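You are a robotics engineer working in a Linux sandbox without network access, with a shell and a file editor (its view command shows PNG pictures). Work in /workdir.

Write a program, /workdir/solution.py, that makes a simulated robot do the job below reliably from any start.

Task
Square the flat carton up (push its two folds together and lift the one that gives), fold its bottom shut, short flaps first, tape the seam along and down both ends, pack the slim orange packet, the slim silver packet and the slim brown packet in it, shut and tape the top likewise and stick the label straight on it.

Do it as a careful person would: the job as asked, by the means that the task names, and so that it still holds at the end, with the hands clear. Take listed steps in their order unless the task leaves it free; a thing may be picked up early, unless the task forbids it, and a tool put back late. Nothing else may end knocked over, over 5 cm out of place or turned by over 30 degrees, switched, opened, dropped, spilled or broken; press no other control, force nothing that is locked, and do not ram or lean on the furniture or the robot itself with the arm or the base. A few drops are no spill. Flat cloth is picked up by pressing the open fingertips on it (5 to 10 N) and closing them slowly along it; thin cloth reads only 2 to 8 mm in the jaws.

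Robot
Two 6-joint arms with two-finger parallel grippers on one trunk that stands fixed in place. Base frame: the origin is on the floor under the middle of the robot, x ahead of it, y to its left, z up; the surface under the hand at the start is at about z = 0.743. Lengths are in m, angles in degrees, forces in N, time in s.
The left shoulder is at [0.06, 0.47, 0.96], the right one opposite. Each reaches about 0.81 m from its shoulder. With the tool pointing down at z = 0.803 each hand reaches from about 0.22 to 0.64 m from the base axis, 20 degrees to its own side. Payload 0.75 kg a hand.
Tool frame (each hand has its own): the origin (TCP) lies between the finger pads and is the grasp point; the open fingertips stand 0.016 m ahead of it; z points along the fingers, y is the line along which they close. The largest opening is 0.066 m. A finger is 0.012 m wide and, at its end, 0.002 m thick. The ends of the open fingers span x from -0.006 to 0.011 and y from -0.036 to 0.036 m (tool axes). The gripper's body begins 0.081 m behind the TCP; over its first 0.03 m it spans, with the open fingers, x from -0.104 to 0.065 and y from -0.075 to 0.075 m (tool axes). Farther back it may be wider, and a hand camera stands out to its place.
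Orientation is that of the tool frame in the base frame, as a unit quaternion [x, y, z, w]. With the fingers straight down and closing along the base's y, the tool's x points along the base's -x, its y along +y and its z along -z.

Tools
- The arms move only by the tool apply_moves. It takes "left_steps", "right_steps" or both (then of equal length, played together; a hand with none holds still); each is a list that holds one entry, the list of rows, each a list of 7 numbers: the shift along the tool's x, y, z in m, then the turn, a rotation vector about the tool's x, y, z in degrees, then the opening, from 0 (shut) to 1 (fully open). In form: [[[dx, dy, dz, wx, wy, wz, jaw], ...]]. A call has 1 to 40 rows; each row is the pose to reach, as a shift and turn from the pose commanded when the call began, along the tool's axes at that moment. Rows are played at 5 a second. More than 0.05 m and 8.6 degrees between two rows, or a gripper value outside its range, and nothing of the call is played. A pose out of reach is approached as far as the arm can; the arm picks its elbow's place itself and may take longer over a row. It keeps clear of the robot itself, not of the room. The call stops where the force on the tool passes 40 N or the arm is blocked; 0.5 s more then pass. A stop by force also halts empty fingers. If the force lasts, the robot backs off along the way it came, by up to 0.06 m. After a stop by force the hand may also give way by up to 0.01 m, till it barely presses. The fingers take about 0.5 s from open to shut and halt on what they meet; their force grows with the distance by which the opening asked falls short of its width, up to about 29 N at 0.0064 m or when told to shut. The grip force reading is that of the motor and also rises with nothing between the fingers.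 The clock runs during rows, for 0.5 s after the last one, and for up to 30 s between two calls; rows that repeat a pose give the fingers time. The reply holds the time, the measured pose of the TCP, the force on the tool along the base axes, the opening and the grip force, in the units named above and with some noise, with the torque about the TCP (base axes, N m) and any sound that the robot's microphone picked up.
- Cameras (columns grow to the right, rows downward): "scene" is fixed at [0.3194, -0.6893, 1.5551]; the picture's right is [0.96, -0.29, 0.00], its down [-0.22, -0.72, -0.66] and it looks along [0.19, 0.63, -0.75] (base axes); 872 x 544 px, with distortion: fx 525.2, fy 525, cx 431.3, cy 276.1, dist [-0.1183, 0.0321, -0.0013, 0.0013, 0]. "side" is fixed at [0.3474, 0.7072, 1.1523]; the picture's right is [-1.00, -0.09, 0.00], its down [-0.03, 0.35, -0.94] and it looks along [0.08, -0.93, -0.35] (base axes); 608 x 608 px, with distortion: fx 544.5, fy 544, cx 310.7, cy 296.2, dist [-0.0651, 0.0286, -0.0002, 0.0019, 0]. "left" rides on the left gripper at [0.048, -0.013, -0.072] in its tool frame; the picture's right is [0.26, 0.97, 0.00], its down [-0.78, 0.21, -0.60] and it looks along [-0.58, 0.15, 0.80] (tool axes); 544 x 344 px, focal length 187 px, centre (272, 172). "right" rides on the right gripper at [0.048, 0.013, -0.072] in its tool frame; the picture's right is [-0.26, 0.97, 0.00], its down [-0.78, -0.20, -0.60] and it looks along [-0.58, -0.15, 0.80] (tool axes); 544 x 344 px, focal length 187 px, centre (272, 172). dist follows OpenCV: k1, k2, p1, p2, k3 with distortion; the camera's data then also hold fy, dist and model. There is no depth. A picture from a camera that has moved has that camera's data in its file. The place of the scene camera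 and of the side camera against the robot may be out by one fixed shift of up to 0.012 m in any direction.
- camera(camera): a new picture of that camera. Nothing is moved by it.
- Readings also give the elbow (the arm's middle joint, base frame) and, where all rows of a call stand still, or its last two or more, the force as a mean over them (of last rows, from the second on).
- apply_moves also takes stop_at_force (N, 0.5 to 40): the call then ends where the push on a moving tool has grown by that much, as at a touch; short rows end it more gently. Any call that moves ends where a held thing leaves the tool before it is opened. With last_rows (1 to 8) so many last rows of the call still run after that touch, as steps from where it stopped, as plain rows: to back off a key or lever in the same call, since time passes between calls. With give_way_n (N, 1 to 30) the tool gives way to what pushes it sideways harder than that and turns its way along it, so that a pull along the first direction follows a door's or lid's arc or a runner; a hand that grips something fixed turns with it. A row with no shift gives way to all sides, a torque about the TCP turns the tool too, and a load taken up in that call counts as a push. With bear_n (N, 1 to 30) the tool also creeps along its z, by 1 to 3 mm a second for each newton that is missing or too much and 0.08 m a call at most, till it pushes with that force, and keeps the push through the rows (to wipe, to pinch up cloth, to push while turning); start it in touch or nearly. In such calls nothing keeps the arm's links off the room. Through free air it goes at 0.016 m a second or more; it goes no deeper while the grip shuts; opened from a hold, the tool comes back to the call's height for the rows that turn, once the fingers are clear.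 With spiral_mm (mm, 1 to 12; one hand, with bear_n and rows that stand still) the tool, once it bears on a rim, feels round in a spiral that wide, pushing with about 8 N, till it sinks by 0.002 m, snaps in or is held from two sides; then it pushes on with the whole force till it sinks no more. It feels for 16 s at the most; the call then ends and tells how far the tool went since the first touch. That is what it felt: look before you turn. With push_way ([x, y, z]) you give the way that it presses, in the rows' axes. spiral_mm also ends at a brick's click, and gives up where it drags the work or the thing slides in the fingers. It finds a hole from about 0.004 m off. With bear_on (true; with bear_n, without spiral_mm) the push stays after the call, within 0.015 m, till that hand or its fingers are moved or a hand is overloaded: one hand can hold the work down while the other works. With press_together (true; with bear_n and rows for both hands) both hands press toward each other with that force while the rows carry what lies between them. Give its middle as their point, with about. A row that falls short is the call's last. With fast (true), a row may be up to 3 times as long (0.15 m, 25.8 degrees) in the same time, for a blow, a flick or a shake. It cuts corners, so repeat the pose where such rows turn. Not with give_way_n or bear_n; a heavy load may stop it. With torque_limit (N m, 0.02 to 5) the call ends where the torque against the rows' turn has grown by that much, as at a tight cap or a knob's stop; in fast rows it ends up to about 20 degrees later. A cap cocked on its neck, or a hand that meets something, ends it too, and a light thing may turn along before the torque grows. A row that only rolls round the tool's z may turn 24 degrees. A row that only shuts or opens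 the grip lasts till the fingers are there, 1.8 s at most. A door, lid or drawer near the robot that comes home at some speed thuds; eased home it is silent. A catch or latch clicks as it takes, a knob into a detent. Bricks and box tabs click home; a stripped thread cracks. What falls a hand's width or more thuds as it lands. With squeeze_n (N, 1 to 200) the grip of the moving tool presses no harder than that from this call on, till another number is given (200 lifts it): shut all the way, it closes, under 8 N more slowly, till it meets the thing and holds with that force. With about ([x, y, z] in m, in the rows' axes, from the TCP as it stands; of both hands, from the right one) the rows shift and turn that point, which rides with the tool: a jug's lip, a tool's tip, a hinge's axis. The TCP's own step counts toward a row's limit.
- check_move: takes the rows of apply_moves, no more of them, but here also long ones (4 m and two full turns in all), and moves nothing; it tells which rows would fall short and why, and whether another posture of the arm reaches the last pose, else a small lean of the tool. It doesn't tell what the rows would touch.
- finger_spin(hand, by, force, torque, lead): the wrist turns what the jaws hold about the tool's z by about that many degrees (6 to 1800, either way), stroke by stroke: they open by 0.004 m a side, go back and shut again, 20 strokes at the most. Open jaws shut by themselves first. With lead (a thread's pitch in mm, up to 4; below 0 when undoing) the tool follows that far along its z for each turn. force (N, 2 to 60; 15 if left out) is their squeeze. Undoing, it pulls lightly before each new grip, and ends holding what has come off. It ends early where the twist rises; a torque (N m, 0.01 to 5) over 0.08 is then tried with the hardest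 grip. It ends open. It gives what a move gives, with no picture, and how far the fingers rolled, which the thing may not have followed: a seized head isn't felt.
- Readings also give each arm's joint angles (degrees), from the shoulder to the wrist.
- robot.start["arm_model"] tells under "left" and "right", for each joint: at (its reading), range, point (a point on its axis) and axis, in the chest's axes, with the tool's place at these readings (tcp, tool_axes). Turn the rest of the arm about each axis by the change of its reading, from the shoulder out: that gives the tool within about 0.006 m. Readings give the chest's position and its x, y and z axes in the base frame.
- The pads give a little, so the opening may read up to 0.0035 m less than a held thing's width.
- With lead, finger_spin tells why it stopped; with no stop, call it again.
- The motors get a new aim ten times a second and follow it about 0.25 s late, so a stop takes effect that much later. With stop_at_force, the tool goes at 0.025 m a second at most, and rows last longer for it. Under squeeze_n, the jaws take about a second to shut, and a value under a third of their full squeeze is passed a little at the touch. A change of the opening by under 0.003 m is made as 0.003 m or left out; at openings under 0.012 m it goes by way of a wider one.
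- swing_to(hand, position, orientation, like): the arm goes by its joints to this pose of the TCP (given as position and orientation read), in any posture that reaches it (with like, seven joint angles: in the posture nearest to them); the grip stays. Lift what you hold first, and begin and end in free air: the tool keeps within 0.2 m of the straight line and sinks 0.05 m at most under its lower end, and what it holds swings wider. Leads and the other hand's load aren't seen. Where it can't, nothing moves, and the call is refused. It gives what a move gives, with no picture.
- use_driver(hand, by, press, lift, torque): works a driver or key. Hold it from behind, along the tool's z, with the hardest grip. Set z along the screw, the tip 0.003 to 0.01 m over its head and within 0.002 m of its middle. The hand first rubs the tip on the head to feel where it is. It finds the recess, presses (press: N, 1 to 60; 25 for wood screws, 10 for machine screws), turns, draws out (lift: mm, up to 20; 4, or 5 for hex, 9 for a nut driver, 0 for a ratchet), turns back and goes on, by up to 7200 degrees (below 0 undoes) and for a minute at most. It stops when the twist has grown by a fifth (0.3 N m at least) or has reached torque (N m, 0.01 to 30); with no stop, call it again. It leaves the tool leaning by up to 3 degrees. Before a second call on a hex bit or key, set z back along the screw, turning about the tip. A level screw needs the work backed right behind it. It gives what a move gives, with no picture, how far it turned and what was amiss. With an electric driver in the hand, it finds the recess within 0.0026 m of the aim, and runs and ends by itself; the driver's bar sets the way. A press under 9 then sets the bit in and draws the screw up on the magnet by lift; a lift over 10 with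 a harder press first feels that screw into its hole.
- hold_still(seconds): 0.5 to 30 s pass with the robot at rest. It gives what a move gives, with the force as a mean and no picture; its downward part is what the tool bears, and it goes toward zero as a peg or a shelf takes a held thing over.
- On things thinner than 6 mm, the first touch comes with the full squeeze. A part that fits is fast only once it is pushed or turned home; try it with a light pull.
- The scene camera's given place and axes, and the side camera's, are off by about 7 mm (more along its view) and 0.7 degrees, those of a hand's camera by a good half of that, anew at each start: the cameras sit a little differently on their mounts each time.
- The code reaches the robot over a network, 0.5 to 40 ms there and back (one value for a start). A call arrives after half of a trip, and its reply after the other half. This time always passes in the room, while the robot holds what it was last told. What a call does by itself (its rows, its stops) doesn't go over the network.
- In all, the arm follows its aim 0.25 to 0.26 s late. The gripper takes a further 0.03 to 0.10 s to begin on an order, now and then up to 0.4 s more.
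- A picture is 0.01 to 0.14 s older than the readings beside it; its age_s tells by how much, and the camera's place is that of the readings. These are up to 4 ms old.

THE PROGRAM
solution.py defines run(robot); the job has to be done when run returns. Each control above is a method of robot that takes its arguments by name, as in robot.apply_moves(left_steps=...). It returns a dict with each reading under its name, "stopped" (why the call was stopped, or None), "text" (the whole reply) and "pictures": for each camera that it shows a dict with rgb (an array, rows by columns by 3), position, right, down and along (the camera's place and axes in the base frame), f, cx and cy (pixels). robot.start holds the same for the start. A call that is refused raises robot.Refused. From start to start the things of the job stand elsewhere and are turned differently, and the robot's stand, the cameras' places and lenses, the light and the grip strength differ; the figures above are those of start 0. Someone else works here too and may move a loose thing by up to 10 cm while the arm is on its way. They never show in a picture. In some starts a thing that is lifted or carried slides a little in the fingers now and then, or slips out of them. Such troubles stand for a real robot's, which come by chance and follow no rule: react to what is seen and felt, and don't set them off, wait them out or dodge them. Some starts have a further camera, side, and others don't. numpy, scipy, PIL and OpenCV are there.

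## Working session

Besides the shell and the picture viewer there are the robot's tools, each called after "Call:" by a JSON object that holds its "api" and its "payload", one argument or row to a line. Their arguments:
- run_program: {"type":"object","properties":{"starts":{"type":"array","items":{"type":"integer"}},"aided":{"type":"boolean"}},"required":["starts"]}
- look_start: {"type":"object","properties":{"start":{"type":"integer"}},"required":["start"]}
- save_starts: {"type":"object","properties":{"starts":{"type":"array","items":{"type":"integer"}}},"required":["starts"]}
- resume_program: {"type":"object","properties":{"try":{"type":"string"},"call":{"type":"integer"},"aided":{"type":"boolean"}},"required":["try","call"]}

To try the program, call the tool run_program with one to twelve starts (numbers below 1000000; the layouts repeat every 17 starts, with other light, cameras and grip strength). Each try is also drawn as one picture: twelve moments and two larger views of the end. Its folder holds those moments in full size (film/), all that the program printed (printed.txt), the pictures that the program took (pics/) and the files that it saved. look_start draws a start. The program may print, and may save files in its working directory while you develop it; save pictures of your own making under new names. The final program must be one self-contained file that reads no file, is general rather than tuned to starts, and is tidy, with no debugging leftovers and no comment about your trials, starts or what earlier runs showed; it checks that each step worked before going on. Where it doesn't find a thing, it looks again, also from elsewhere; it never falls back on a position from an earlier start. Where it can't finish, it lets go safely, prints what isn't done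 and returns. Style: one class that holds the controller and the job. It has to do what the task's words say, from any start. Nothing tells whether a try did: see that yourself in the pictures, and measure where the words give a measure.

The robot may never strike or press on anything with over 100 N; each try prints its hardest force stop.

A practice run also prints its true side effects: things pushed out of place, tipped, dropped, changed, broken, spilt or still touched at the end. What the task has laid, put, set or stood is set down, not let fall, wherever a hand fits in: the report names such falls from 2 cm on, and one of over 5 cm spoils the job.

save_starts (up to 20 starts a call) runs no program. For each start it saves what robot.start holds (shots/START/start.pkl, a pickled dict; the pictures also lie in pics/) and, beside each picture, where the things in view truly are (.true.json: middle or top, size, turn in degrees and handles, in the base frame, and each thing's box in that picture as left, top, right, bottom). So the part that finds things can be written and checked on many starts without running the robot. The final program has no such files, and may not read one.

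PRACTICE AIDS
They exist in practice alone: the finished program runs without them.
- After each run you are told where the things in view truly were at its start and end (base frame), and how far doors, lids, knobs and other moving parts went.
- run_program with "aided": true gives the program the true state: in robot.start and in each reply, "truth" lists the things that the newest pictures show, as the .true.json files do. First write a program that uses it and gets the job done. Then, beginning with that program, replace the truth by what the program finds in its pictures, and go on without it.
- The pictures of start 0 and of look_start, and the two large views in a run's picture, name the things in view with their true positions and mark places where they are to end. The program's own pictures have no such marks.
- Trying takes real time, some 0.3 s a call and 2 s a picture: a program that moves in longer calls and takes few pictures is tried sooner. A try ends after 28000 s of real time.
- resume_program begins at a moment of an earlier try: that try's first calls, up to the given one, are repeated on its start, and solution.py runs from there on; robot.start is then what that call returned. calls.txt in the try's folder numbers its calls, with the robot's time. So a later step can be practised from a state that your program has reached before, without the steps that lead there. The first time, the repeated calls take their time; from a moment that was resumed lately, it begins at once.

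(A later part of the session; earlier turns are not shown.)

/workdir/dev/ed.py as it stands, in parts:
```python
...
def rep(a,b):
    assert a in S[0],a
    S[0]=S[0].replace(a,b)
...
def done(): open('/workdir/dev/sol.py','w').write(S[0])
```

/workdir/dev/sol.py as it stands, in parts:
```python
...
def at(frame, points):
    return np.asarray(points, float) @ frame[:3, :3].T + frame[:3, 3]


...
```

```bash
cd /workdir/dev; sed -n 860,1330p sol.py
```

```text
                tools[hand].append(tip_at(frame, SIDE[hand] * (HALF_WIDTH + out) * Y, axes))
            return tools

        self.jaw = {hand: 1.0 for hand in HANDS}
        self.travel(**{hand: tools[0] for hand, tools in clamp([0], 0.05, 0.07).items()})
        self.require(self.find_box() < 0.018, "the box was moved")
        self.move(**clamp([0], 0.02))
        self.move(speed=0.05, **clamp([0], 0))
        for stage, frame in enumerate(frames):
            self.push = {hand: -SIDE[hand] * 8 * frame[:3, 1] for hand in HANDS}
            self.move(**clamp(np.linspace(stage - 1, stage, 9) if stage else [0] * 4, 0))
            span = np.linalg.norm(self.tip("left") - self.tip("right"))
            self.require(span > 2 * HALF_WIDTH - 0.015, "the box slipped from the hands")
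        self.press(left=0 * Z, right=0 * Z)
        self.box, self.flaps_up = self.clearing @ shift(z=TAPED), 4
        self.move(**clamp([len(frames) - 1], 0.03, 0.01))

    def lead_by_flap(self, frames, find, grip):
        """Pinch a long flap with the right hand, lead the carton through some frames and let it go."""
        lean, spin, along = grip["right"]

        def pinch(frame, out):
            return frame @ pose((along, 0.0015 - HALF_WIDTH, RIM - 0.012 + out),
                                aim((sin(lean), 0, -cos(lean)), X) @ turn(Z, spin))

        self.jaw["right"] = 0.7
        self.travel(right=shift(z=0.04) @ pinch(frames[0], 0.04))
        self.require(find() < 0.015, "the carton was moved")
        self.move(right=[pinch(frames[0], 0.04), pinch(frames[0], 0)])
        self.grip("right", 0, 20)
        self.move(right=[pinch(frame, 0) for frame in frames])
        self.box = frames[-1]
        self.grip("right", 0.045)
        self.move(right=pinch(self.box, 0.06))

    def to_spot(self, frame):
        there = pose((*self.spot[:2, 3], frame[2, 3]), self.spot)
        return [frame, *(shift(z=0.002) @ blend(frame, there, share) for share in np.linspace(0, 1, 16)), there]

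    def stand_up(self, grip):
        """Tip the lying carton onto its far end and slide it round to the work spot, bottom up."""
        lying = self.flat @ pose((0.173 * cos(self.skew), 0, HALF_WIDTH), aim(-Y, -X))
        standing = pose((self.spot[0, 3], min(lying[1, 3], -0.12), self.table + RIM), turn(Z, 40))
        frames = [blend(lying, standing, share) for share in np.linspace(0, 1, 15)]
        for frame in frames:
            frame[2, 3] = self.table + np.abs(frame[2, :3]) @ (HALF_LENGTH, HALF_WIDTH, RIM) + 0.008
        frames[:2] = [lying @ shift(0, -HALF_WIDTH, RIM) @ turn(X, 10) @ shift(0, HALF_WIDTH, -RIM)]
        self.lead_by_flap(frames + self.to_spot(standing), lambda: self.find_lying([self.skew]), grip)

    def place_box(self, grip):
        self.lead_by_flap(self.to_spot(self.box), self.find_box, grip)

    # ------------------------------------------------------------ the flaps

    def top(self):
        """The frame of the seam's middle."""
        return self.box @ shift(z=HINGE)

    def short_tip(self, hand, angle, extra, radius=None, off=0.003):
        """Shut fingertips on a short flap: the left hand has the near one, the right hand the far one."""
        end = -SIDE[hand]
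        radius = radius or np.interp(angle, (0, 60, 120), (0.07, 0.06, 0.045))
        lean = extra + (np.interp(angle, (0, 60, 150), (30, 25, 5)) if hand == "left" else 18)
        point = (end * (0.122 - radius * sin(angle) + off * cos(angle)), end * np.interp(angle, (45, 100), (0, 0.015)),
                 radius * cos(angle) + off * sin(angle) - 0.004)
        return tip_at(self.top(), point, turn(X, 15 * end) @ aim((sin(lean), 0, -cos(lean)), -end * Y))

    def fold_short_flaps(self, extra):
        """Bend both short flaps deep into the box and hold them, so that they spring back to level."""
        def bend(start, end, newtons):
            self.push = {hand: newtons * self.box[:3, :3] @ (SIDE[hand] * cos(end), 0, -sin(end)) for hand in HANDS}
            self.move(speed=0.08, **{hand: [self.short_tip(hand, angle, extra[hand])
                                            for angle in np.linspace(start, end, 5)] for hand in HANDS})

        self.jaw = {hand: 0.0 for hand in HANDS}
        self.travel(**{hand: self.short_tip(hand, 0, extra[hand], 0.125, 0.025) for hand in HANDS})
        self.require(self.find_box() < 0.015, "the box was moved")
        self.move(**{hand: self.short_tip(hand, 0, extra[hand], off=0.022) for hand in HANDS})
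        self.flaps_up = 2
        for angle in range(0, 150, 30):
            bend(angle, angle + 30, 4)
        self.wait(10)
        bend(150, 110, 1)
        bend(110, 70, 0)
        self.move(**{hand: self.short_tip(hand, 20, extra[hand], 0.125) for hand in HANDS})

    def seam_tip(self, hand, y, z, roll, lean, finger=0):
        axes = turn(X, -SIDE[hand] * roll) @ aim((sin(lean), 0, -cos(lean)), -X)
        return tip_at(self.top(), (-0.04, SIDE[hand] * y, z), axes, finger)

    def fold_long_flaps(self, extra):
        """Fold both long flaps down; the left hand then opens over the seam and holds the two."""
        rolls, leans = {"left": (40, 15), "right": (50, 45)}, {"left": 35, "right": extra["right"]}

        def tool(hand, angle, radius=None, off=0.003):
            radius = radius or np.interp(angle, (45, 90), (0.068, 0.055))
            return self.seam_tip(hand, 0.087 - radius * sin(angle) + off * cos(angle),
                                 radius * cos(angle) + off * sin(angle), np.interp(angle, (0, 90), rolls[hand]),
                                 leans[hand])

        self.jaw = {hand: 0.0 for hand in HANDS}
        self.travel(**{hand: tool(hand, 0, 0.12, 0.05) for hand in HANDS})
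        self.require(self.find_box() < 0.025, "the box was moved")
        self.move(**{hand: tool(hand, 0, off=0.02) for hand in HANDS})
        for end in range(15, 91, 15):
            self.push = {hand: -4 * self.box[:3, :3] @ (0, SIDE[hand] * cos(end), sin(end)) for hand in HANDS}
            self.move(speed=0.08, **{hand: [tool(hand, angle) for angle in range(end - 15, end + 1, 5)]
                                     for hand in HANDS})
            lag = sum(gap(self.tool(hand), self.goal(hand))[0] for hand in HANDS)
            self.require(lag < 0.05, "the long flaps catch on the short ones")
        self.move(speed=0.04, left=self.seam_tip("left", 0.04, 0.003, 12, 35))
        self.jaw["left"] = 1.0
        self.move(speed=0.06, left=self.seam_tip("left", 0.035, 0.003, 12, 35, 1))
        self.push["left"] = -10 * Z
        self.move(left=[self.seam_tip("left", 0.035, 0.003, roll, 35, 1) for roll in (9, 6, 3, 0, 0)])
        self.push["right"] = 0 * Z
        self.move(right=self.seam_tip("right", 0.15, 0.06, 45, leans["right"]))
        self.flaps_up = 0

    # ------------------------------------------------------------ the tape

    def find_gun(self, reach):
        """Find the tape gun on the table, within reach of where it was; gives how far it moved."""
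        if self.room:
            return 0.0
        views, known, shifts = self.look("right", "scene"), self.gun, np.arange(-reach, reach, 0.008)
        frame = self.search(GUN, known, views, shifts, shifts, range(-48, 49, 6), 0.007)[0]
        frame, support = self.fit(GUN, frame, views, ON_THE_LEVEL, (0.01, 0.005, 0.003))
        self.require(support > 30, "the tape gun isn't in sight")
        self.gun = frame
        self.obstacles["tape roll"] = (frame @ shift(0.094, 0.027), np.array([0.05, 0.05, 0.035]))
        return gap(known, self.gun)[0]

    def measure_hold(self):
        """See how the gun hangs in the fingers."""
        if self.room:
            return
        self.require(self.width("right") > 0.012, "the tape gun slipped from the fingers")
        views, gun = self.look(*HANDS, "scene"), self.tool("right") @ inverse(self.hold)
        gun, support = max((self.fit(GUN, gun @ turn(Y, sag), views, (10, 1, 6, 2, 12, 3), (0.012, 0.006, 0.003))
                            for sag in (0, -8, 8, -18)), key=lambda found: found[1])
        self.require(support > 20, "the tape gun hangs amiss")
        self.hold = inverse(gun) @ self.tool("right")

    def take_gun(self, twist):
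        """Take the gun by its handle; as it is lifted it sinks nose down till its handle lies against the hand."""
        def grasp():
            return self.gun @ turn(Z, twist["right"]) @ aim((sin(10), 0, -cos(10)), X)

        self.jaw["right"] = 0.8
        self.travel(right=shift(z=0.15) @ grasp())
        self.require(self.find_gun(0.13) < 0.015, "the tape gun was moved")
        self.move(right=grasp())
        self.settle("right")
        self.grip("right", 0)
        self.require(0.015 < self.width("right") < 0.028, "the fingers missed the gun's handle")
        aloft = pose((0.42, -0.42, self.table + 0.33), aim(-Z, grasp()[:3, 0]))
        self.way_back.setdefault("right", (aloft, grasp()))
        self.hold = aim((sin(GUN_SAG), 0, -cos(GUN_SAG)), X)
        self.push["right"] = 3 * Z
        self.travel(speed=0.1, right=aloft)
        self.measure_hold()

    def gun_at(self, x, z, pitch):
        """The tool pose that has the gun's roller at a point in the seam's plane."""
        return self.top() @ pose((x, 0, z), aim(-Y, (cos(pitch), 0, -sin(pitch)))) @ pose(-ROLLER) @ self.hold

    def roll(self, *stations):
        """Lead the roller through stations: x, z, the gun's pitch, and the push along x and z."""
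        for x, z, pitch, ahead, up in stations:
            self.push["right"] = (3 + up) * Z + ahead * self.box[:3, 0]
            self.move(speed=0.08, about=at(inverse(self.hold), ROLLER), right=[self.gun_at(x, z, pitch)] * 3)

    def tape_seam(self, pitch):
        """Run one strip up the far wall, along the seam and down the near wall, and cut it."""
        low = pitch["right"]
        self.travel(right=shift(y=-0.1) @ self.gun_at(0.17, 0, 80))
        self.roll((0.16, -0.045, 80, 0, 0))
        self.measure_hold()
        self.roll((0.135, -0.045, 80, 0, 0), (0.113, -0.045, 80, -6, 0), (0.115, -0.008, 80, -6, 0),
                  (0.128, -0.002, 80, 0, 0), (0.13, 0.018, 80, 0, 1), (0.112, 0.02, 80, 0, 0))
        self.measure_hold()
        self.roll((0.115, 0.014, 80, 0, -6), (0.06, 0.014, 80, 0, -6))
        self.push["left"] = 0 * Z
        self.move(left=[self.seam_tip("left", 0.035, 0.02, 0, 35, 1)] * 4)
        self.jaw["left"] = 0.0
        self.move(left=self.seam_tip("left", 0.065, 0.02, 32, 22))
        self.push["left"] = -10 * Z
        self.move(left=[self.seam_tip("left", 0.065, 0.002, 32, 22)] * 4)
        self.roll((-0.1, 0.014, 50, 0, -7), (-0.12, 0.014, 45, 0, -7), (-0.13, 0.016, 30, 0, 0),
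                  (-0.143, 0.01, low + 3, 0, 0))
        self.measure_hold()
        self.roll((-0.142, -0.006, low, 0, 0), (-0.133, -0.006, low, 4, 0),
                  *((-0.127, z, low, 7, 0) for z in (-0.006, -0.02, -0.04)))
        self.roll(*((-0.118, -0.025, tilt, 7, 0) for tilt in (32, 42, 52)), (-0.23, -0.02, 50, 0, 0))
        self.travel(right=shift(0, -0.16, 0.08) @ self.goal("right"))

    def tape_marks(self, top, views):
        """For points up the near wall, along the seam and down the far wall: whether a view shows tape there."""
        faces = [(block((end * HALF_LENGTH,), (0,), np.arange(-0.03, -0.002, 0.006))[::-end], end * X) for end in (-1, 1)]
        faces.insert(1, (block(np.linspace(-0.114, 0.114, 39), (0,), (0.002,)), Z))
        marks = []
        for points, normal in faces:
            marks.append(np.zeros(len(points), bool))
            for view, side in itertools.product(views, (-1, 1)):
                eye = self.eye(view)
                on, beside = sample(view["tint"], project(view, eye, at(top, [points + side * y * Y for y in (0.01, 0.042)])))
                facing = unit(at(inverse(top), eye[:3, 3]) - points) @ normal > 0.25
                marks[-1] |= facing & (on[:, 1] > np.maximum(beside[:, 1] + 0.07, 0.45))
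        return np.hstack(marks)

    def check_tape(self):
        """Look at the seam from beyond both its ends."""
        views, top = self.look("scene"), self.top()
        for hand, side in SIDE.items():
            views += self.look_from(hand, at(top, (-side * 0.2, side * 0.07, 0.085)), at(top, (-side * 0.09, 0, 0)))
        marks = self.tape_marks(top, views)
        self.require(np.all(marks[:-1] | marks[1:]), "the tape has a gap")

    # ------------------------------------------------------------ the packets

    def view_goods(self):
        """Pictures of the left part of the table, where the packets and the label feeder are."""
        aside = (0, 0.06, -0.05)[self.tries % 3]
        views = self.look_from("left", np.array([0.43, 0.3 + aside, self.table + 0.28]), (0.5, 0.25, self.table))
        views += self.look_from("left", np.array([0.33, 0.25 + aside, self.table + 0.3]), (0.36, 0.22, self.table))
        return views + self.look("scene")

    def find_packet(self, colour, views, reach, yaws):
        """Find a packet on the table, within reach of where it is thought to be; gives how far off that was."""
        feeder, half = self.obstacles["feeder"]
        for view in views:
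            corners = project(view, self.eye(view), at(feeder, block(*zip(-half, half))))
            if np.abs(corners).max() < 5000:
                cv2.fillConvexPoly(colour_map(view, colour), cv2.convexHull(corners.astype(np.int32)), 0)
        known = self.packet
        self.packet, score = self.pinpoint([(PACKET, colour)], known, views, reach, yaws)
        self.require(score > 0.2, f"the {colour} packet isn't in sight")
        return gap(known, self.packet)[0]

    def pack(self, colour, side, option):
        """Take a packet by its sides and lay it lengthwise in the box, a little to one side of the middle."""
        spin, lean = option["left"]

        def grasp(frame, up):
            return tip_at(frame, (0, 0, 0.008 + up), aim((sin(lean), 0, -cos(lean)), -X))

        self.jaw["left"] = 1.0
        self.travel(left=grasp(self.packet @ turn(Z, spin), 0.2))
        self.move(left=grasp(self.packet @ turn(Z, spin), 0.1))
        self.require(self.room or self.find_packet(colour, self.look("left"), 0.1, range(-16, 17, 8)) < 0.02,
                     f"the {colour} packet was moved")
        packet = self.packet @ turn(Z, spin)
        self.move(left=grasp(packet, 0.025))
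        self.settle("left")
        self.move(speed=0.05, left=grasp(packet, 0))
        self.grip("left", 0, 9)
        self.require(0.04 < self.width("left") < 0.06, f"the fingers missed the {colour} packet")
        self.way_back["left"] = (grasp(packet, 0.2), grasp(packet, 0.003))
        self.move(left=[grasp(packet, 0.21), grasp(self.floor() @ shift(-0.06), 0.2)])
        self.find_box()
        bed = self.floor() @ shift(y=0.005 * side)
        self.move(left=[grasp(bed @ shift(-0.03), 0.18), grasp(bed, 0.09), grasp(bed, 0.035)])
        self.settle("left")
        self.move(speed=0.05, left=grasp(bed, 0.009))
        self.require(self.width("left") > 0.04, f"the {colour} packet slipped from the fingers")
        self.grip("left", 0.058)
        self.move(left=[grasp(self.floor(), 0.09), grasp(self.floor() @ shift(-0.05), 0.2)])

    def rake(self, lean):
        """Draw a packet toward the robot with the open fingers, clear of the label feeder."""
        packet = self.packet @ turn(Z, 90)
        packet = packet @ turn(Z, 180 * (packet[0, 0] < 0))

        def tool(x, z):
            return tip_at(packet, (x, 0, z), aim((sin(lean["left"]), 0, -cos(lean["left"])), X))

        self.jaw["left"] = 1.0
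        self.travel(left=tool(-0.02, 0.13))
        self.move(speed=0.06, left=[tool(0.03, 0.04), tool(0.042, 0.025), tool(0.042, 0.006), tool(-0.035, 0.006)])
        self.move(left=[tool(-0.025, 0.03), tool(-0.04, 0.13)])

    def floor(self):
        return self.box @ shift(z=0.0075 - TAPED)

    def shove(self, side, spin):
        """Push the packet in the middle of the box squarely against a long wall, to make room for the next."""
        def tool(x, y, z=0.012):
            body = np.array([0.022 * cos(spin["right"]), 0, z + 0.115])
            return tip_at(self.floor(), (x, side * y, z), aim((x, side * y, z) - body, cos(spin["right"]) * X))

        self.jaw["right"] = 0.0
        self.travel(right=tool(0, -0.027, 0.22))
        self.move(right=tool(0, -0.027, 0.04))
        self.settle("right")
        self.move(speed=0.05, right=[tool(0, -0.027), tool(0, 0.018), tool(0, -0.005)])
        for x, depth in ((0.04, 0.024), (-0.04, 0.03), (0.04, 0.03)):
            self.move(speed=0.06, right=[tool(x, y) for y in (-0.005, depth, depth, -0.005)])
        self.move(right=[tool(0, 0, 0.04), tool(0, -0.027, 0.22)])

    # ------------------------------------------------------------ the label

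    def find_label(self, views, reach):
        """Find the label on its feeder, within reach of where it is thought to be; gives how far off that was."""
        known = self.label
        frame, score = self.pinpoint(LABEL, pose(known[:3, 3]), views, reach, range(-60, 61, 8))
        self.require(score > 0.3, "the label isn't in sight")
        self.label = frame
        self.obstacles["feeder"] = (frame @ shift(0.015, 0, -LABEL_HEIGHT / 2), np.array([0.072, 0.06, 0.04]))
        return gap(known, frame)[0]

    def label_tip(self, frame, x, z, tilt):
        return tip_at(frame, (x, 0, z), aim((cos(tilt), 0, -sin(tilt)), -Y))

    def dab(self, frame, x, y):
        """Press the shut right fingertips on a point."""
        def tool(z):
            return tip_at(frame, (x, y, z), turn(X, 25) @ aim(-Z, -Y))

        self.push["right"] = 0 * Z
        self.move(right=[shift(z=0.02) @ self.goal("right")] * 2)
        self.travel(right=tool(0.03))
        self.move(speed=0.06, right=tool(0))
        self.press(right=-5 * Z)

    def stick_label(self, tilt):
        """Peel the label off the feeder by its free end, lay it lengthwise on a top flap and press it down."""
        tilt, place = tilt["left"], self.box @ shift(0, -0.04, TAPED)
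        self.jaw = {"left": 0.45, "right": 0.0}
        self.travel(left=self.label_tip(self.label, -0.09, 0.07, tilt + 15))
        self.require(self.room or self.find_label(self.look("left", "scene"), 0.1) < 0.015, "the label was moved")
        self.move(left=self.label_tip(self.label, -0.075, 0, tilt))
        self.move(speed=0.05, left=self.label_tip(self.label, -0.04, 0, tilt))
        self.grip("left", 0)
        self.move(speed=0.05, left=[self.label_tip(self.label, -0.04, z, tilt - 5) for z in (0.015, 0.14)])
        self.travel(left=self.label_tip(place, -0.027, 0.1, tilt - 5))
        self.move(speed=0.05, left=[self.label_tip(place, x, z, tilt + more) for x, z, more in
                                    ((-0.027, 0.048, -5), (-0.032, 0.035, -4), (-0.037, 0.02, -2), (-0.04, 0.006, 2))])
        self.dab(place, 0.03, 0)
        self.jaw["left"] = 0.2
        self.move(left=[self.label_tip(place, -0.04, 0.012, tilt + 2)] * 2)
        self.move(speed=0.05, left=self.label_tip(place, -0.09, 0.015, tilt + 2))
        self.move(left=self.label_tip(place, -0.17, 0.07, tilt + 10))
        for x, y in ((0, 0), (-0.025, 0), (-0.047, 0.024), (-0.047, -0.024), (0.047, -0.024), (0.047, 0.024)):
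            self.dab(place, x, y)

    # ------------------------------------------------------------ the job

    def get_bearings(self):
        self.survey()
        self.gun = pose((0.45, -0.45, self.table + GUN_HEIGHT), turn(Z, 10))
        self.label = shift(0.55, 0.25, self.table + LABEL_HEIGHT)

    def find_feeder(self):
        self.find_label(self.view_goods(), 0.26)

    def open_carton(self):
        if self.tries and self.check_lying() > 15:
            return
        self.perform(self.open_up, LEANS)
        self.require(self.check_lying() > 15, "the carton stays flat")

    def square_carton(self):
        if self.tries:
            self.open_carton()
        self.perform(self.square_up, LEANS)
        self.require(self.check_lying() > 78, "the carton isn't square")

    def stand_carton(self):
        if self.tries:
            self.check_lying()
        self.perform(self.stand_up, FLAP_GRIPS)

    def seal(self):
        """Shut the upper flaps, short ones first, and tape the seam."""
        self.ready_box()
        if self.flaps_up:
            self.perform(self.fold_short_flaps, (0, 5, 10, -5, 15))
            self.ready_box()
        self.perform(self.fold_long_flaps, (0, 10, -10, 20))
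        self.view_box(["right"])
        self.look_from("right", np.array([0.4, -0.42 + 0.06 * (self.tries % 3), self.table + 0.28]), self.gun[:3, 3])
        self.find_gun(0.25)
        self.perform(self.take_gun, TWISTS)
        self.perform(self.tape_seam, (12, 16, 20, 24))
        self.set_down("right")
        self.press(left=0 * Z)
        self.view_box()
        self.check_tape()

    def right_box(self):
        self.view_box()
        self.perform(self.turn_over, SIDE_GRIPS)

    def pack_packet(self, colour, side):
        self.ready_box()
        for _ in range(3):
            self.packet = shift(0.42, 0.24, self.table)
            self.find_packet(colour, self.view_goods(), 0.24, range(-90, 90, 9))
            if self.rehearse(self.pack, PACKET_GRIPS, colour, side)[1] > 0.1:
                break
            self.perform(self.rake, (25, 35, 15))
        self.perform(self.pack, PACKET_GRIPS, colour, side)

    def make_room(self, side):
        self.view_box()
        self.perform(self.shove, (0, 180), side)

    def label_box(self):
        self.view_box()
        self.find_feeder()
        self.perform(self.stick_label, (20, 25, 30))
        self.view_box()

    def steps(self):
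        return [("find the carton", self.get_bearings), ("find the label", self.find_feeder),
                ("open the carton", self.open_carton), ("square it up", self.square_carton),
                ("stand it up", self.stand_carton), ("shut and tape the bottom", self.seal),
                ("turn the box over", self.right_box),
                ("pack the orange packet", self.pack_packet, "orange", 1), ("push it aside", self.make_room, 1),
                ("pack the silver packet", self.pack_packet, "silver", -1), ("push it aside", self.make_room, -1),
                ("pack the brown packet", self.pack_packet, "brown", 0),
                ("shut and tape the top", self.seal), ("stick the label on", self.label_box)]

    def succeeds(self, name, step, *arguments):
        try:
            step(*arguments)
        except (RuntimeError, self.robot.Refused) as trouble:
            print(f"Couldn't {name}: {trouble}")
            return False
        return True

    def achieve(self, *step):
        """Try a step, and again after each mishap; gives whether it was done in the end."""
        for self.tries in range(5):
            if self.succeeds(*step):
                return True
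            any(self.succeeds("draw back", self.recover) for _ in range(3))
        return False

    def work(self):
        steps = self.steps()
        while steps and self.achieve(*steps[0]):
            steps.pop(0)
        print("Not done: " + "; ".join(step[0] for step in steps) if steps else "The parcel is finished.")


def run(robot):
    CartonPacker(robot).work()
```

```bash
cd /workdir/dev; cat devrun.py; cat exp.py; cat ../solution.py; cat outs.sh; cat ed.py
```

```text
"""dev wrapper round sol.CartonPacker: logging, truth comparison, checkpoints"""
import sys,os,re,pickle,time,traceback,types; sys.path.insert(0,'/workdir/dev')
import numpy as np
src=open('/workdir/dev/sol.py').read(); sol=types.ModuleType('sol'); exec(compile(src,'/workdir/dev/sol.py','exec'),sol.__dict__); globals().update({k:v for k,v in sol.__dict__.items() if k[0]!='_' and k!='run'})
np.set_printoptions(precision=3,suppress=True,linewidth=200,legacy='1.25')
f0=lambda a,k=0:','.join('%.*f'%(k,x) for x in a)
class Dev(CartonPacker):
    def __init__(s,robot,state=None):
        CartonPacker.__init__(s,robot); s.n=0; s.T={}
        if state: s.__dict__.update(pickle.load(open('/workdir/runs/%s/state_%d.pkl'%state,'rb')))
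        s.fake=robot.__class__.__name__=='Fake'; s.note(robot.start); globals()['logf']=open('log.txt','w',buffering=1); open('sol_used.py','w').write(src)
    def note(s,r):
        for t in r.get('truth') or []: s.T[t['name']]=t
    def save(s,tag=''):
        pickle.dump({k:v for k,v in s.__dict__.items() if k not in('robot','reading','logf','fake') and not callable(v)},open(f'state_{s.n}.pkl','wb')); print('CK',s.n,tag,'t',s.reading['time_s'],s.ang())
    def ang(s):
        T=s.T
        if 'flat carton' not in T: return ''
        g=lambda n:'%.0f'%T['flat carton '+n]['now'] if 'flat carton '+n in T else '?'; t=T['flat carton']
        return f"c {f0(t['centre'],3)} y{t['yaw']:.0f} t{t['tilt']} w{g('left wall')} "+' '.join(e[0]+','.join(g(f'{n} {e} flap') for n in('left','right','front','back')) for e in('bottom','top'))
    def call(s,control,**kw):
        if s.room: return s.reading
        s.n+=1; r=CartonPacker.call(s,control,**kw); s.note(r)
        st=[f for f in traceback.extract_stack() if f.filename.endswith('sol.py') and f.name not in('play','call','<listcomp>')]
        where=' '.join(f'{f.name}:{f.lineno}' for f in st[-2:-1])+' '+(st[-1].name if st else '')
        extra=[l for l in r['text'].split('\n') if not re.match(r'(left_|right_|chest|time_s|taken|stops so far|(left|right) joints allow)',l)]
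        if control=='camera':
            pickle.dump(dict(name=kw['camera'],pic=r['pictures'][kw['camera']],reading={k:v for k,v in s.reading.items() if k not in('pictures','truth')},T=dict(s.T),cal=(s.zero_error,s.mount_error,s.cast)),open(f'v{s.n:03d}.pkl','wb')) if not s.fake else 0
            print(s.n,where,kw['camera'],file=logf)
        else:
            print(s.n,where,*[f"| {h[0]} e {f0((s.tool(h)-s.goal(h))[:3,3]*1000)} F {f0(r[h+'_wrist_force'])} w{s.width(h)*1000:.0f}" for h in HANDS if h+'_steps' in kw],'|',s.ang(),*extra,file=logf)
        for l in extra:
            if 'heard: rip' not in l: print('   >>',s.n,where,l[:200])
        return r
    def order(s,h,q):
        T=CartonPacker.order(s,h,q); return tool_pose(h,q) if s.fake else T
    def rehearse(s,step,options,*a):
        f=step.__func__; twins=[]
        def g(self,*b): self.why={}; f(self,*b); twins.append(self)
        c,r=CartonPacker.rehearse(s,types.MethodType(g,s),options,*a); T={h:twins[list(options).index(c[h])] for h in HANDS}
        print('  >',f.__name__,*a,list(c.values()),*[T[h].why[h] for h in HANDS if T[h].room[h]<.5],'room',*['%.1f'%T[h].room[h] for h in HANDS]); return c,r
    def blame(s,h,t):
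        s.why[h]='%s@%s %s'%(h[0],[f.lineno for f in traceback.extract_stack() if f.filename.endswith('sol.py') and f.name not in('move','travel','solve','play','press','settle','grip')][-1],t)
    def solve(s,h,T):
        old=s.room and s.room[h]; q=CartonPacker.solve(s,h,T)
        if s.room and s.room[h]<old: s.blame(h,'far')
        return q
    def play(s,paths,**k):
        old=s.room and dict(s.room); CartonPacker.play(s,paths,**k)
        for h in paths if s.room else []:
            if s.room[h]<min(old[h],.5):
                q=min(paths[h],key=lambda q:s.room_at(h,q)); m=np.minimum(q-s.zero_error[h]-JOINT_MIN,JOINT_MAX-q+s.zero_error[h])/JOINT_SPARE
                s.blame(h,'jump' if s.room_at(h,q)>s.room[h]+1e-6 else f'q{m.argmin()+1}' if m.min()<s.room[h]+1e-6 else 'obst')
    def true_box(s):
        t=s.T['flat carton']; F=pose([*t['centre'][:2],s.box[2,3]],turn(Z,t['yaw']))
        return min([shift(*s.offset[:2])@F@shift(0,k*.0865)@turn(Z,a) for k in(-1,1) for a in(0,180)],key=lambda B:gap(B,s.box)[0]+gap(B,s.box)[1]/1000)
    def find_box(s):
        if s.fake or s.room: return 0
        s.best=-1; d=CartonPacker.find_box(s); B=s.true_box(); print('  box',s.n,'moved %.0f'%(d*1000),'err',f0((s.box-B)[:2,3]*1000),'%.1f'%(heading(s.box)-heading(B)),'score %.2f'%s.best,'at',f0(s.box[:2,3],3),round(heading(s.box))); return d
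    def adjust(s,flat,views):
        F,a=CartonPacker.adjust(s,flat,views); s.offset=F[:3,3]-s.T['flat carton']['centre']+[0,0,.0017]; print('  adjust',round(a,2),s.vs_flat(F),*[f0(s.zero_error[h],1) for h in HANDS]); return F,a
    def vs_flat(s,F):
        t=s.T.get('flat carton')
        return t and f"err {f0((F[:3,3]-t['centre']+[0,0,.0017])*1000)} {heading(F)-t['yaw']:.1f}"
    def search(s,*a,**k):
        r=CartonPacker.search(s,*a,**k); s.best=max(getattr(s,'best',-1),r[1]); return r
    def find_lying(s,skews):
        if s.fake or s.room: return 0
        s.best=-1; d=CartonPacker.find_lying(s,skews); print('  lying',s.n,s.vs_flat(s.flat),'skew',s.skew,'score %.2f'%s.best); return d
    def true_on_table(s,name,z=0,spin=0):
        t=s.T[name]; return pose([*np.add(t['centre'],s.offset)[:2],s.table+z],turn(Z,t['yaw']+spin))
    def true_gun(s): return s.true_on_table('red tape gun',.023)@shift(-.058,-.018)
    def find_gun(s,reach):
        if s.room: return 0
        if s.fake: s.gun=s.true_gun(); s.obstacles['tape roll']=(s.gun@shift(.094,.027),np.array([.05,.05,.035])); return 0
        s.best=-1; s.support=0; d=CartonPacker.find_gun(s,reach); E=inverse(s.true_gun())@s.gun; print('  gun',s.n,'moved %.0f'%(d*1000),'err',f0(E[:2,3]*1000),'%.1f'%heading(E),'score %.2f'%s.best,s.support); return d
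    def fit(s,*a,**k):
        r=CartonPacker.fit(s,*a,**k); s.support=max(r[1],getattr(s,'support',0)); return r
    def held_gun(s):
        from core2 import gun_truth
        g=shift(-.058,-.018,.023); return pose(s.offset)@gun_truth(s.T['red tape gun'],s.tool('right')@inverse(s.hold))@g
    def measure_hold(s):
        if s.room or s.fake: return
        s.support=0; CartonPacker.measure_hold(s); G=s.held_gun(); M=s.tool('right')@inverse(s.hold)
        print('  hold',s.n,f0(s.hold[:3,3]*1000),'sag %.0f'%np.degrees(np.arctan2(s.hold[0,2],-s.hold[2,2])),'roller err',f0((at(inverse(G)@M,ROLLER)-ROLLER)*1000),'rot',f0(rotation_vector(inverse(G)@M),1),'n',s.support)
    def roll(s,*st):
        for x in st:
            CartonPacker.roll(s,x)
            if not(s.room or s.fake): print('    roller',x,f0(at(inverse(s.true_box()@shift(z=HINGE))@s.held_gun(),ROLLER)*1000),file=logf)
    cheat=True
    def find_packet(s,c,views,reach,yaws):
        G=s.true_on_table(f'slim {c} packet'); old=s.packet
        if s.fake: s.packet=G; return 0
        s.best=-1
        try: d=CartonPacker.find_packet(s,c,views,reach,yaws)
        except RuntimeError:
            if not s.cheat: print('  packet',c,'not seen %.2f'%s.best); raise
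        E=inverse(G)@s.packet; print('  packet',c,s.n,'err',f0(E[:2,3]*1000),'%.0f'%((heading(E)+90)%180-90),'score %.2f'%s.best)
        if s.cheat: s.packet=min(G,G@turn(Z,180),key=lambda P:gap(P,old)[1])
        return gap(old,s.packet)[0]
    def rake(s,*a):
        CartonPacker.rake(s,*a)
        if s.fake and not s.room:
            t=min([t for t in s.T.values() if 'packet' in t['name']],key=lambda t:np.linalg.norm(t['centre']-s.packet[:3,3])); t['centre'][:2]=(s.packet[:3,3]-.07*s.packet[:3,1]*np.sign(s.packet[0,1]))[:2]
    def find_label(s,views,reach):
        G=s.true_on_table('label',.075,90); s.best=-1
        if s.fake: s.pinpoint=lambda *a:(G,1)
        d=CartonPacker.find_label(s,views,reach); E=inverse(G)@s.label; print('  label',s.n,'err',f0(E[:2,3]*1000),'%.1f'%heading(E),'score %.2f'%s.best); return d
    def tape_marks(s,top,views):
        m=CartonPacker.tape_marks(s,top,views)|s.fake; print('  tape',s.n,''.join('.#'[int(x)] for x in m)); return m
    def check_lying(s):
        r=CartonPacker.check_lying(s)
        if s.fake:
            s.skew=26 if s.skew<10 else 86
            if s.skew>80: s.flat=s.flat@shift(.047)
        return s.skew
    def succeeds(s,name,step,*a):
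        def g(*a):
            try: step(*a)
            except Exception as e: print('!!',s.n,[f'{f.name}:{f.lineno}' for f in traceback.extract_tb(e.__traceback__) if f.filename.endswith('sol.py') and f.name not in('perform','require','play')],s.ang()); raise
        if s.fake: step(*a); return True
        return CartonPacker.succeeds(s,name,g,*a)
    def go(s,first=0,last=99):
        if s.fake and not first:
            from fit_cam import flat_truth
            F=flat_truth(s.T); s.sight_flat=lambda:(F,[]); s.adjust=lambda *a:(F,1); s.cast={}; s.offset=np.zeros(3)
        if s.fake: s.look=lambda *a:[]
        for k,step in list(enumerate(s.steps()))[first:last+1]:
            if not s.achieve(*step): print('GAVE UP',k); return
            s.save(f'{k}:{step[1].__name__}')
    def require(s,c,t):
        if not(s.fake and 'fingers' in t): CartonPacker.require(s,c,t)
from devrun import *
def run(robot): Dev(robot).go()
import sys, traceback
def run(robot):
    sys.path.insert(0,'/workdir/dev')
    src=open('/workdir/dev/exp.py').read()
    open('exp_used.py','w').write(src)
    g={}
    out=sys.stdout; sys.stdout=open('out.txt','w',buffering=1)
    try:
        exec(compile(src,'exp.py','exec'),g)
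        g['run'](robot)
    except Exception:
        print('EXC',[f'{f.name}:{f.lineno}' for f in traceback.extract_tb(sys.exc_info()[2])][2:],traceback.format_exc().splitlines()[-1][:200]); print(traceback.format_exc()[-80:],file=out)
    sys.stdout=out
n=$(ls /workdir/runs | tail -1 | cut -d_ -f1); for d in /workdir/runs/${1:-$n}_*; do echo "== $(basename $d)"; cat $d/out.txt; done
"""tiny edit helper: from ed import *; rep/between; done()"""
S=[open('/workdir/dev/sol.py').read()]
def rep(a,b):
    assert a in S[0],a
    S[0]=S[0].replace(a,b)
def between(a,b,new):
    s=S[0]; i=s.index(a); j=s.index(b,i+1) if b else len(s); S[0]=s[:i]+new+s[j:]
def done(): open('/workdir/dev/sol.py','w').write(S[0])
```

```bash
cd /workdir/dev; python - <<'E'
from ed import *
rep("at(top, (-side * 0.2, side * 0.07, 0.085))","at(top, (-side * 0.195, side * 0.11, 0.08))")
done()
E
cat pdry.sh; sh pdry.sh 2>&1 | grep -v "room 1.0 1.0" | grep -E "==|EXC|!!|Error|room -|start" | head -60
```

```text
# parallel dry run
for g in "0 1 2" "3 4 5" "6 7 8" "9 10 11" "12 13" "14 15 16"; do ( OMP_NUM_THREADS=1 python /workdir/dev/dry.py $g > /tmp/dry_$(echo $g | cut -d' ' -f1 | xargs printf %02d).txt 2>&1 ) & done; wait; cat /tmp/dry_??.txt | grep -v '^$'
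0 | ok | 822 | pack brown 0 [(0, 20), (0, 20)] l@1108 far room -99.0 1.0 | stick_label [20, 20] l@1189 q6 room 0.3 1.0
1 | ok | 800 | pack brown 0 [(0, 24), (0, 20)] l@1115 obst room -0.5 1.0 | label_box:1271/stick_label:1191 left jump
3 | ok | 782 | pack brown 0 [(0, 24), (0, 20)] l@1115 obst room -1.3 1.0
4 | ok | 822 | pack brown 0 [(180, 28), (0, 20)] l@1119 obst room -0.3 1.0
6 | ok | 792 | turn_over [(40, 0), (20, 0)] l@870 obst room 0.4 1.0 | pack brown 0 [(0, 20), (0, 20)] l@1115 obst room -1.5 1.0
7 | ok | 810 | pack brown 0 [(0, 28), (0, 20)] l@1115 obst room -0.3 1.0
9 | ok | 804 | pack brown 0 [(0, 24), (0, 20)] l@1115 obst room -0.5 1.0
10 | ok | 771 | pack brown 0 [(180, 24), (0, 20)] l@1115 obst room -0.5 1.0
11 | ok | 803 | pack brown 0 [(0, 20), (0, 20)] l@1115 obst room -0.4 1.0 | label_box:1271/stick_label:1191 left jump
12 | ok | 812 | pack brown 0 [(0, 20), (0, 20)] l@1115 obst room -0.9 1.0
```

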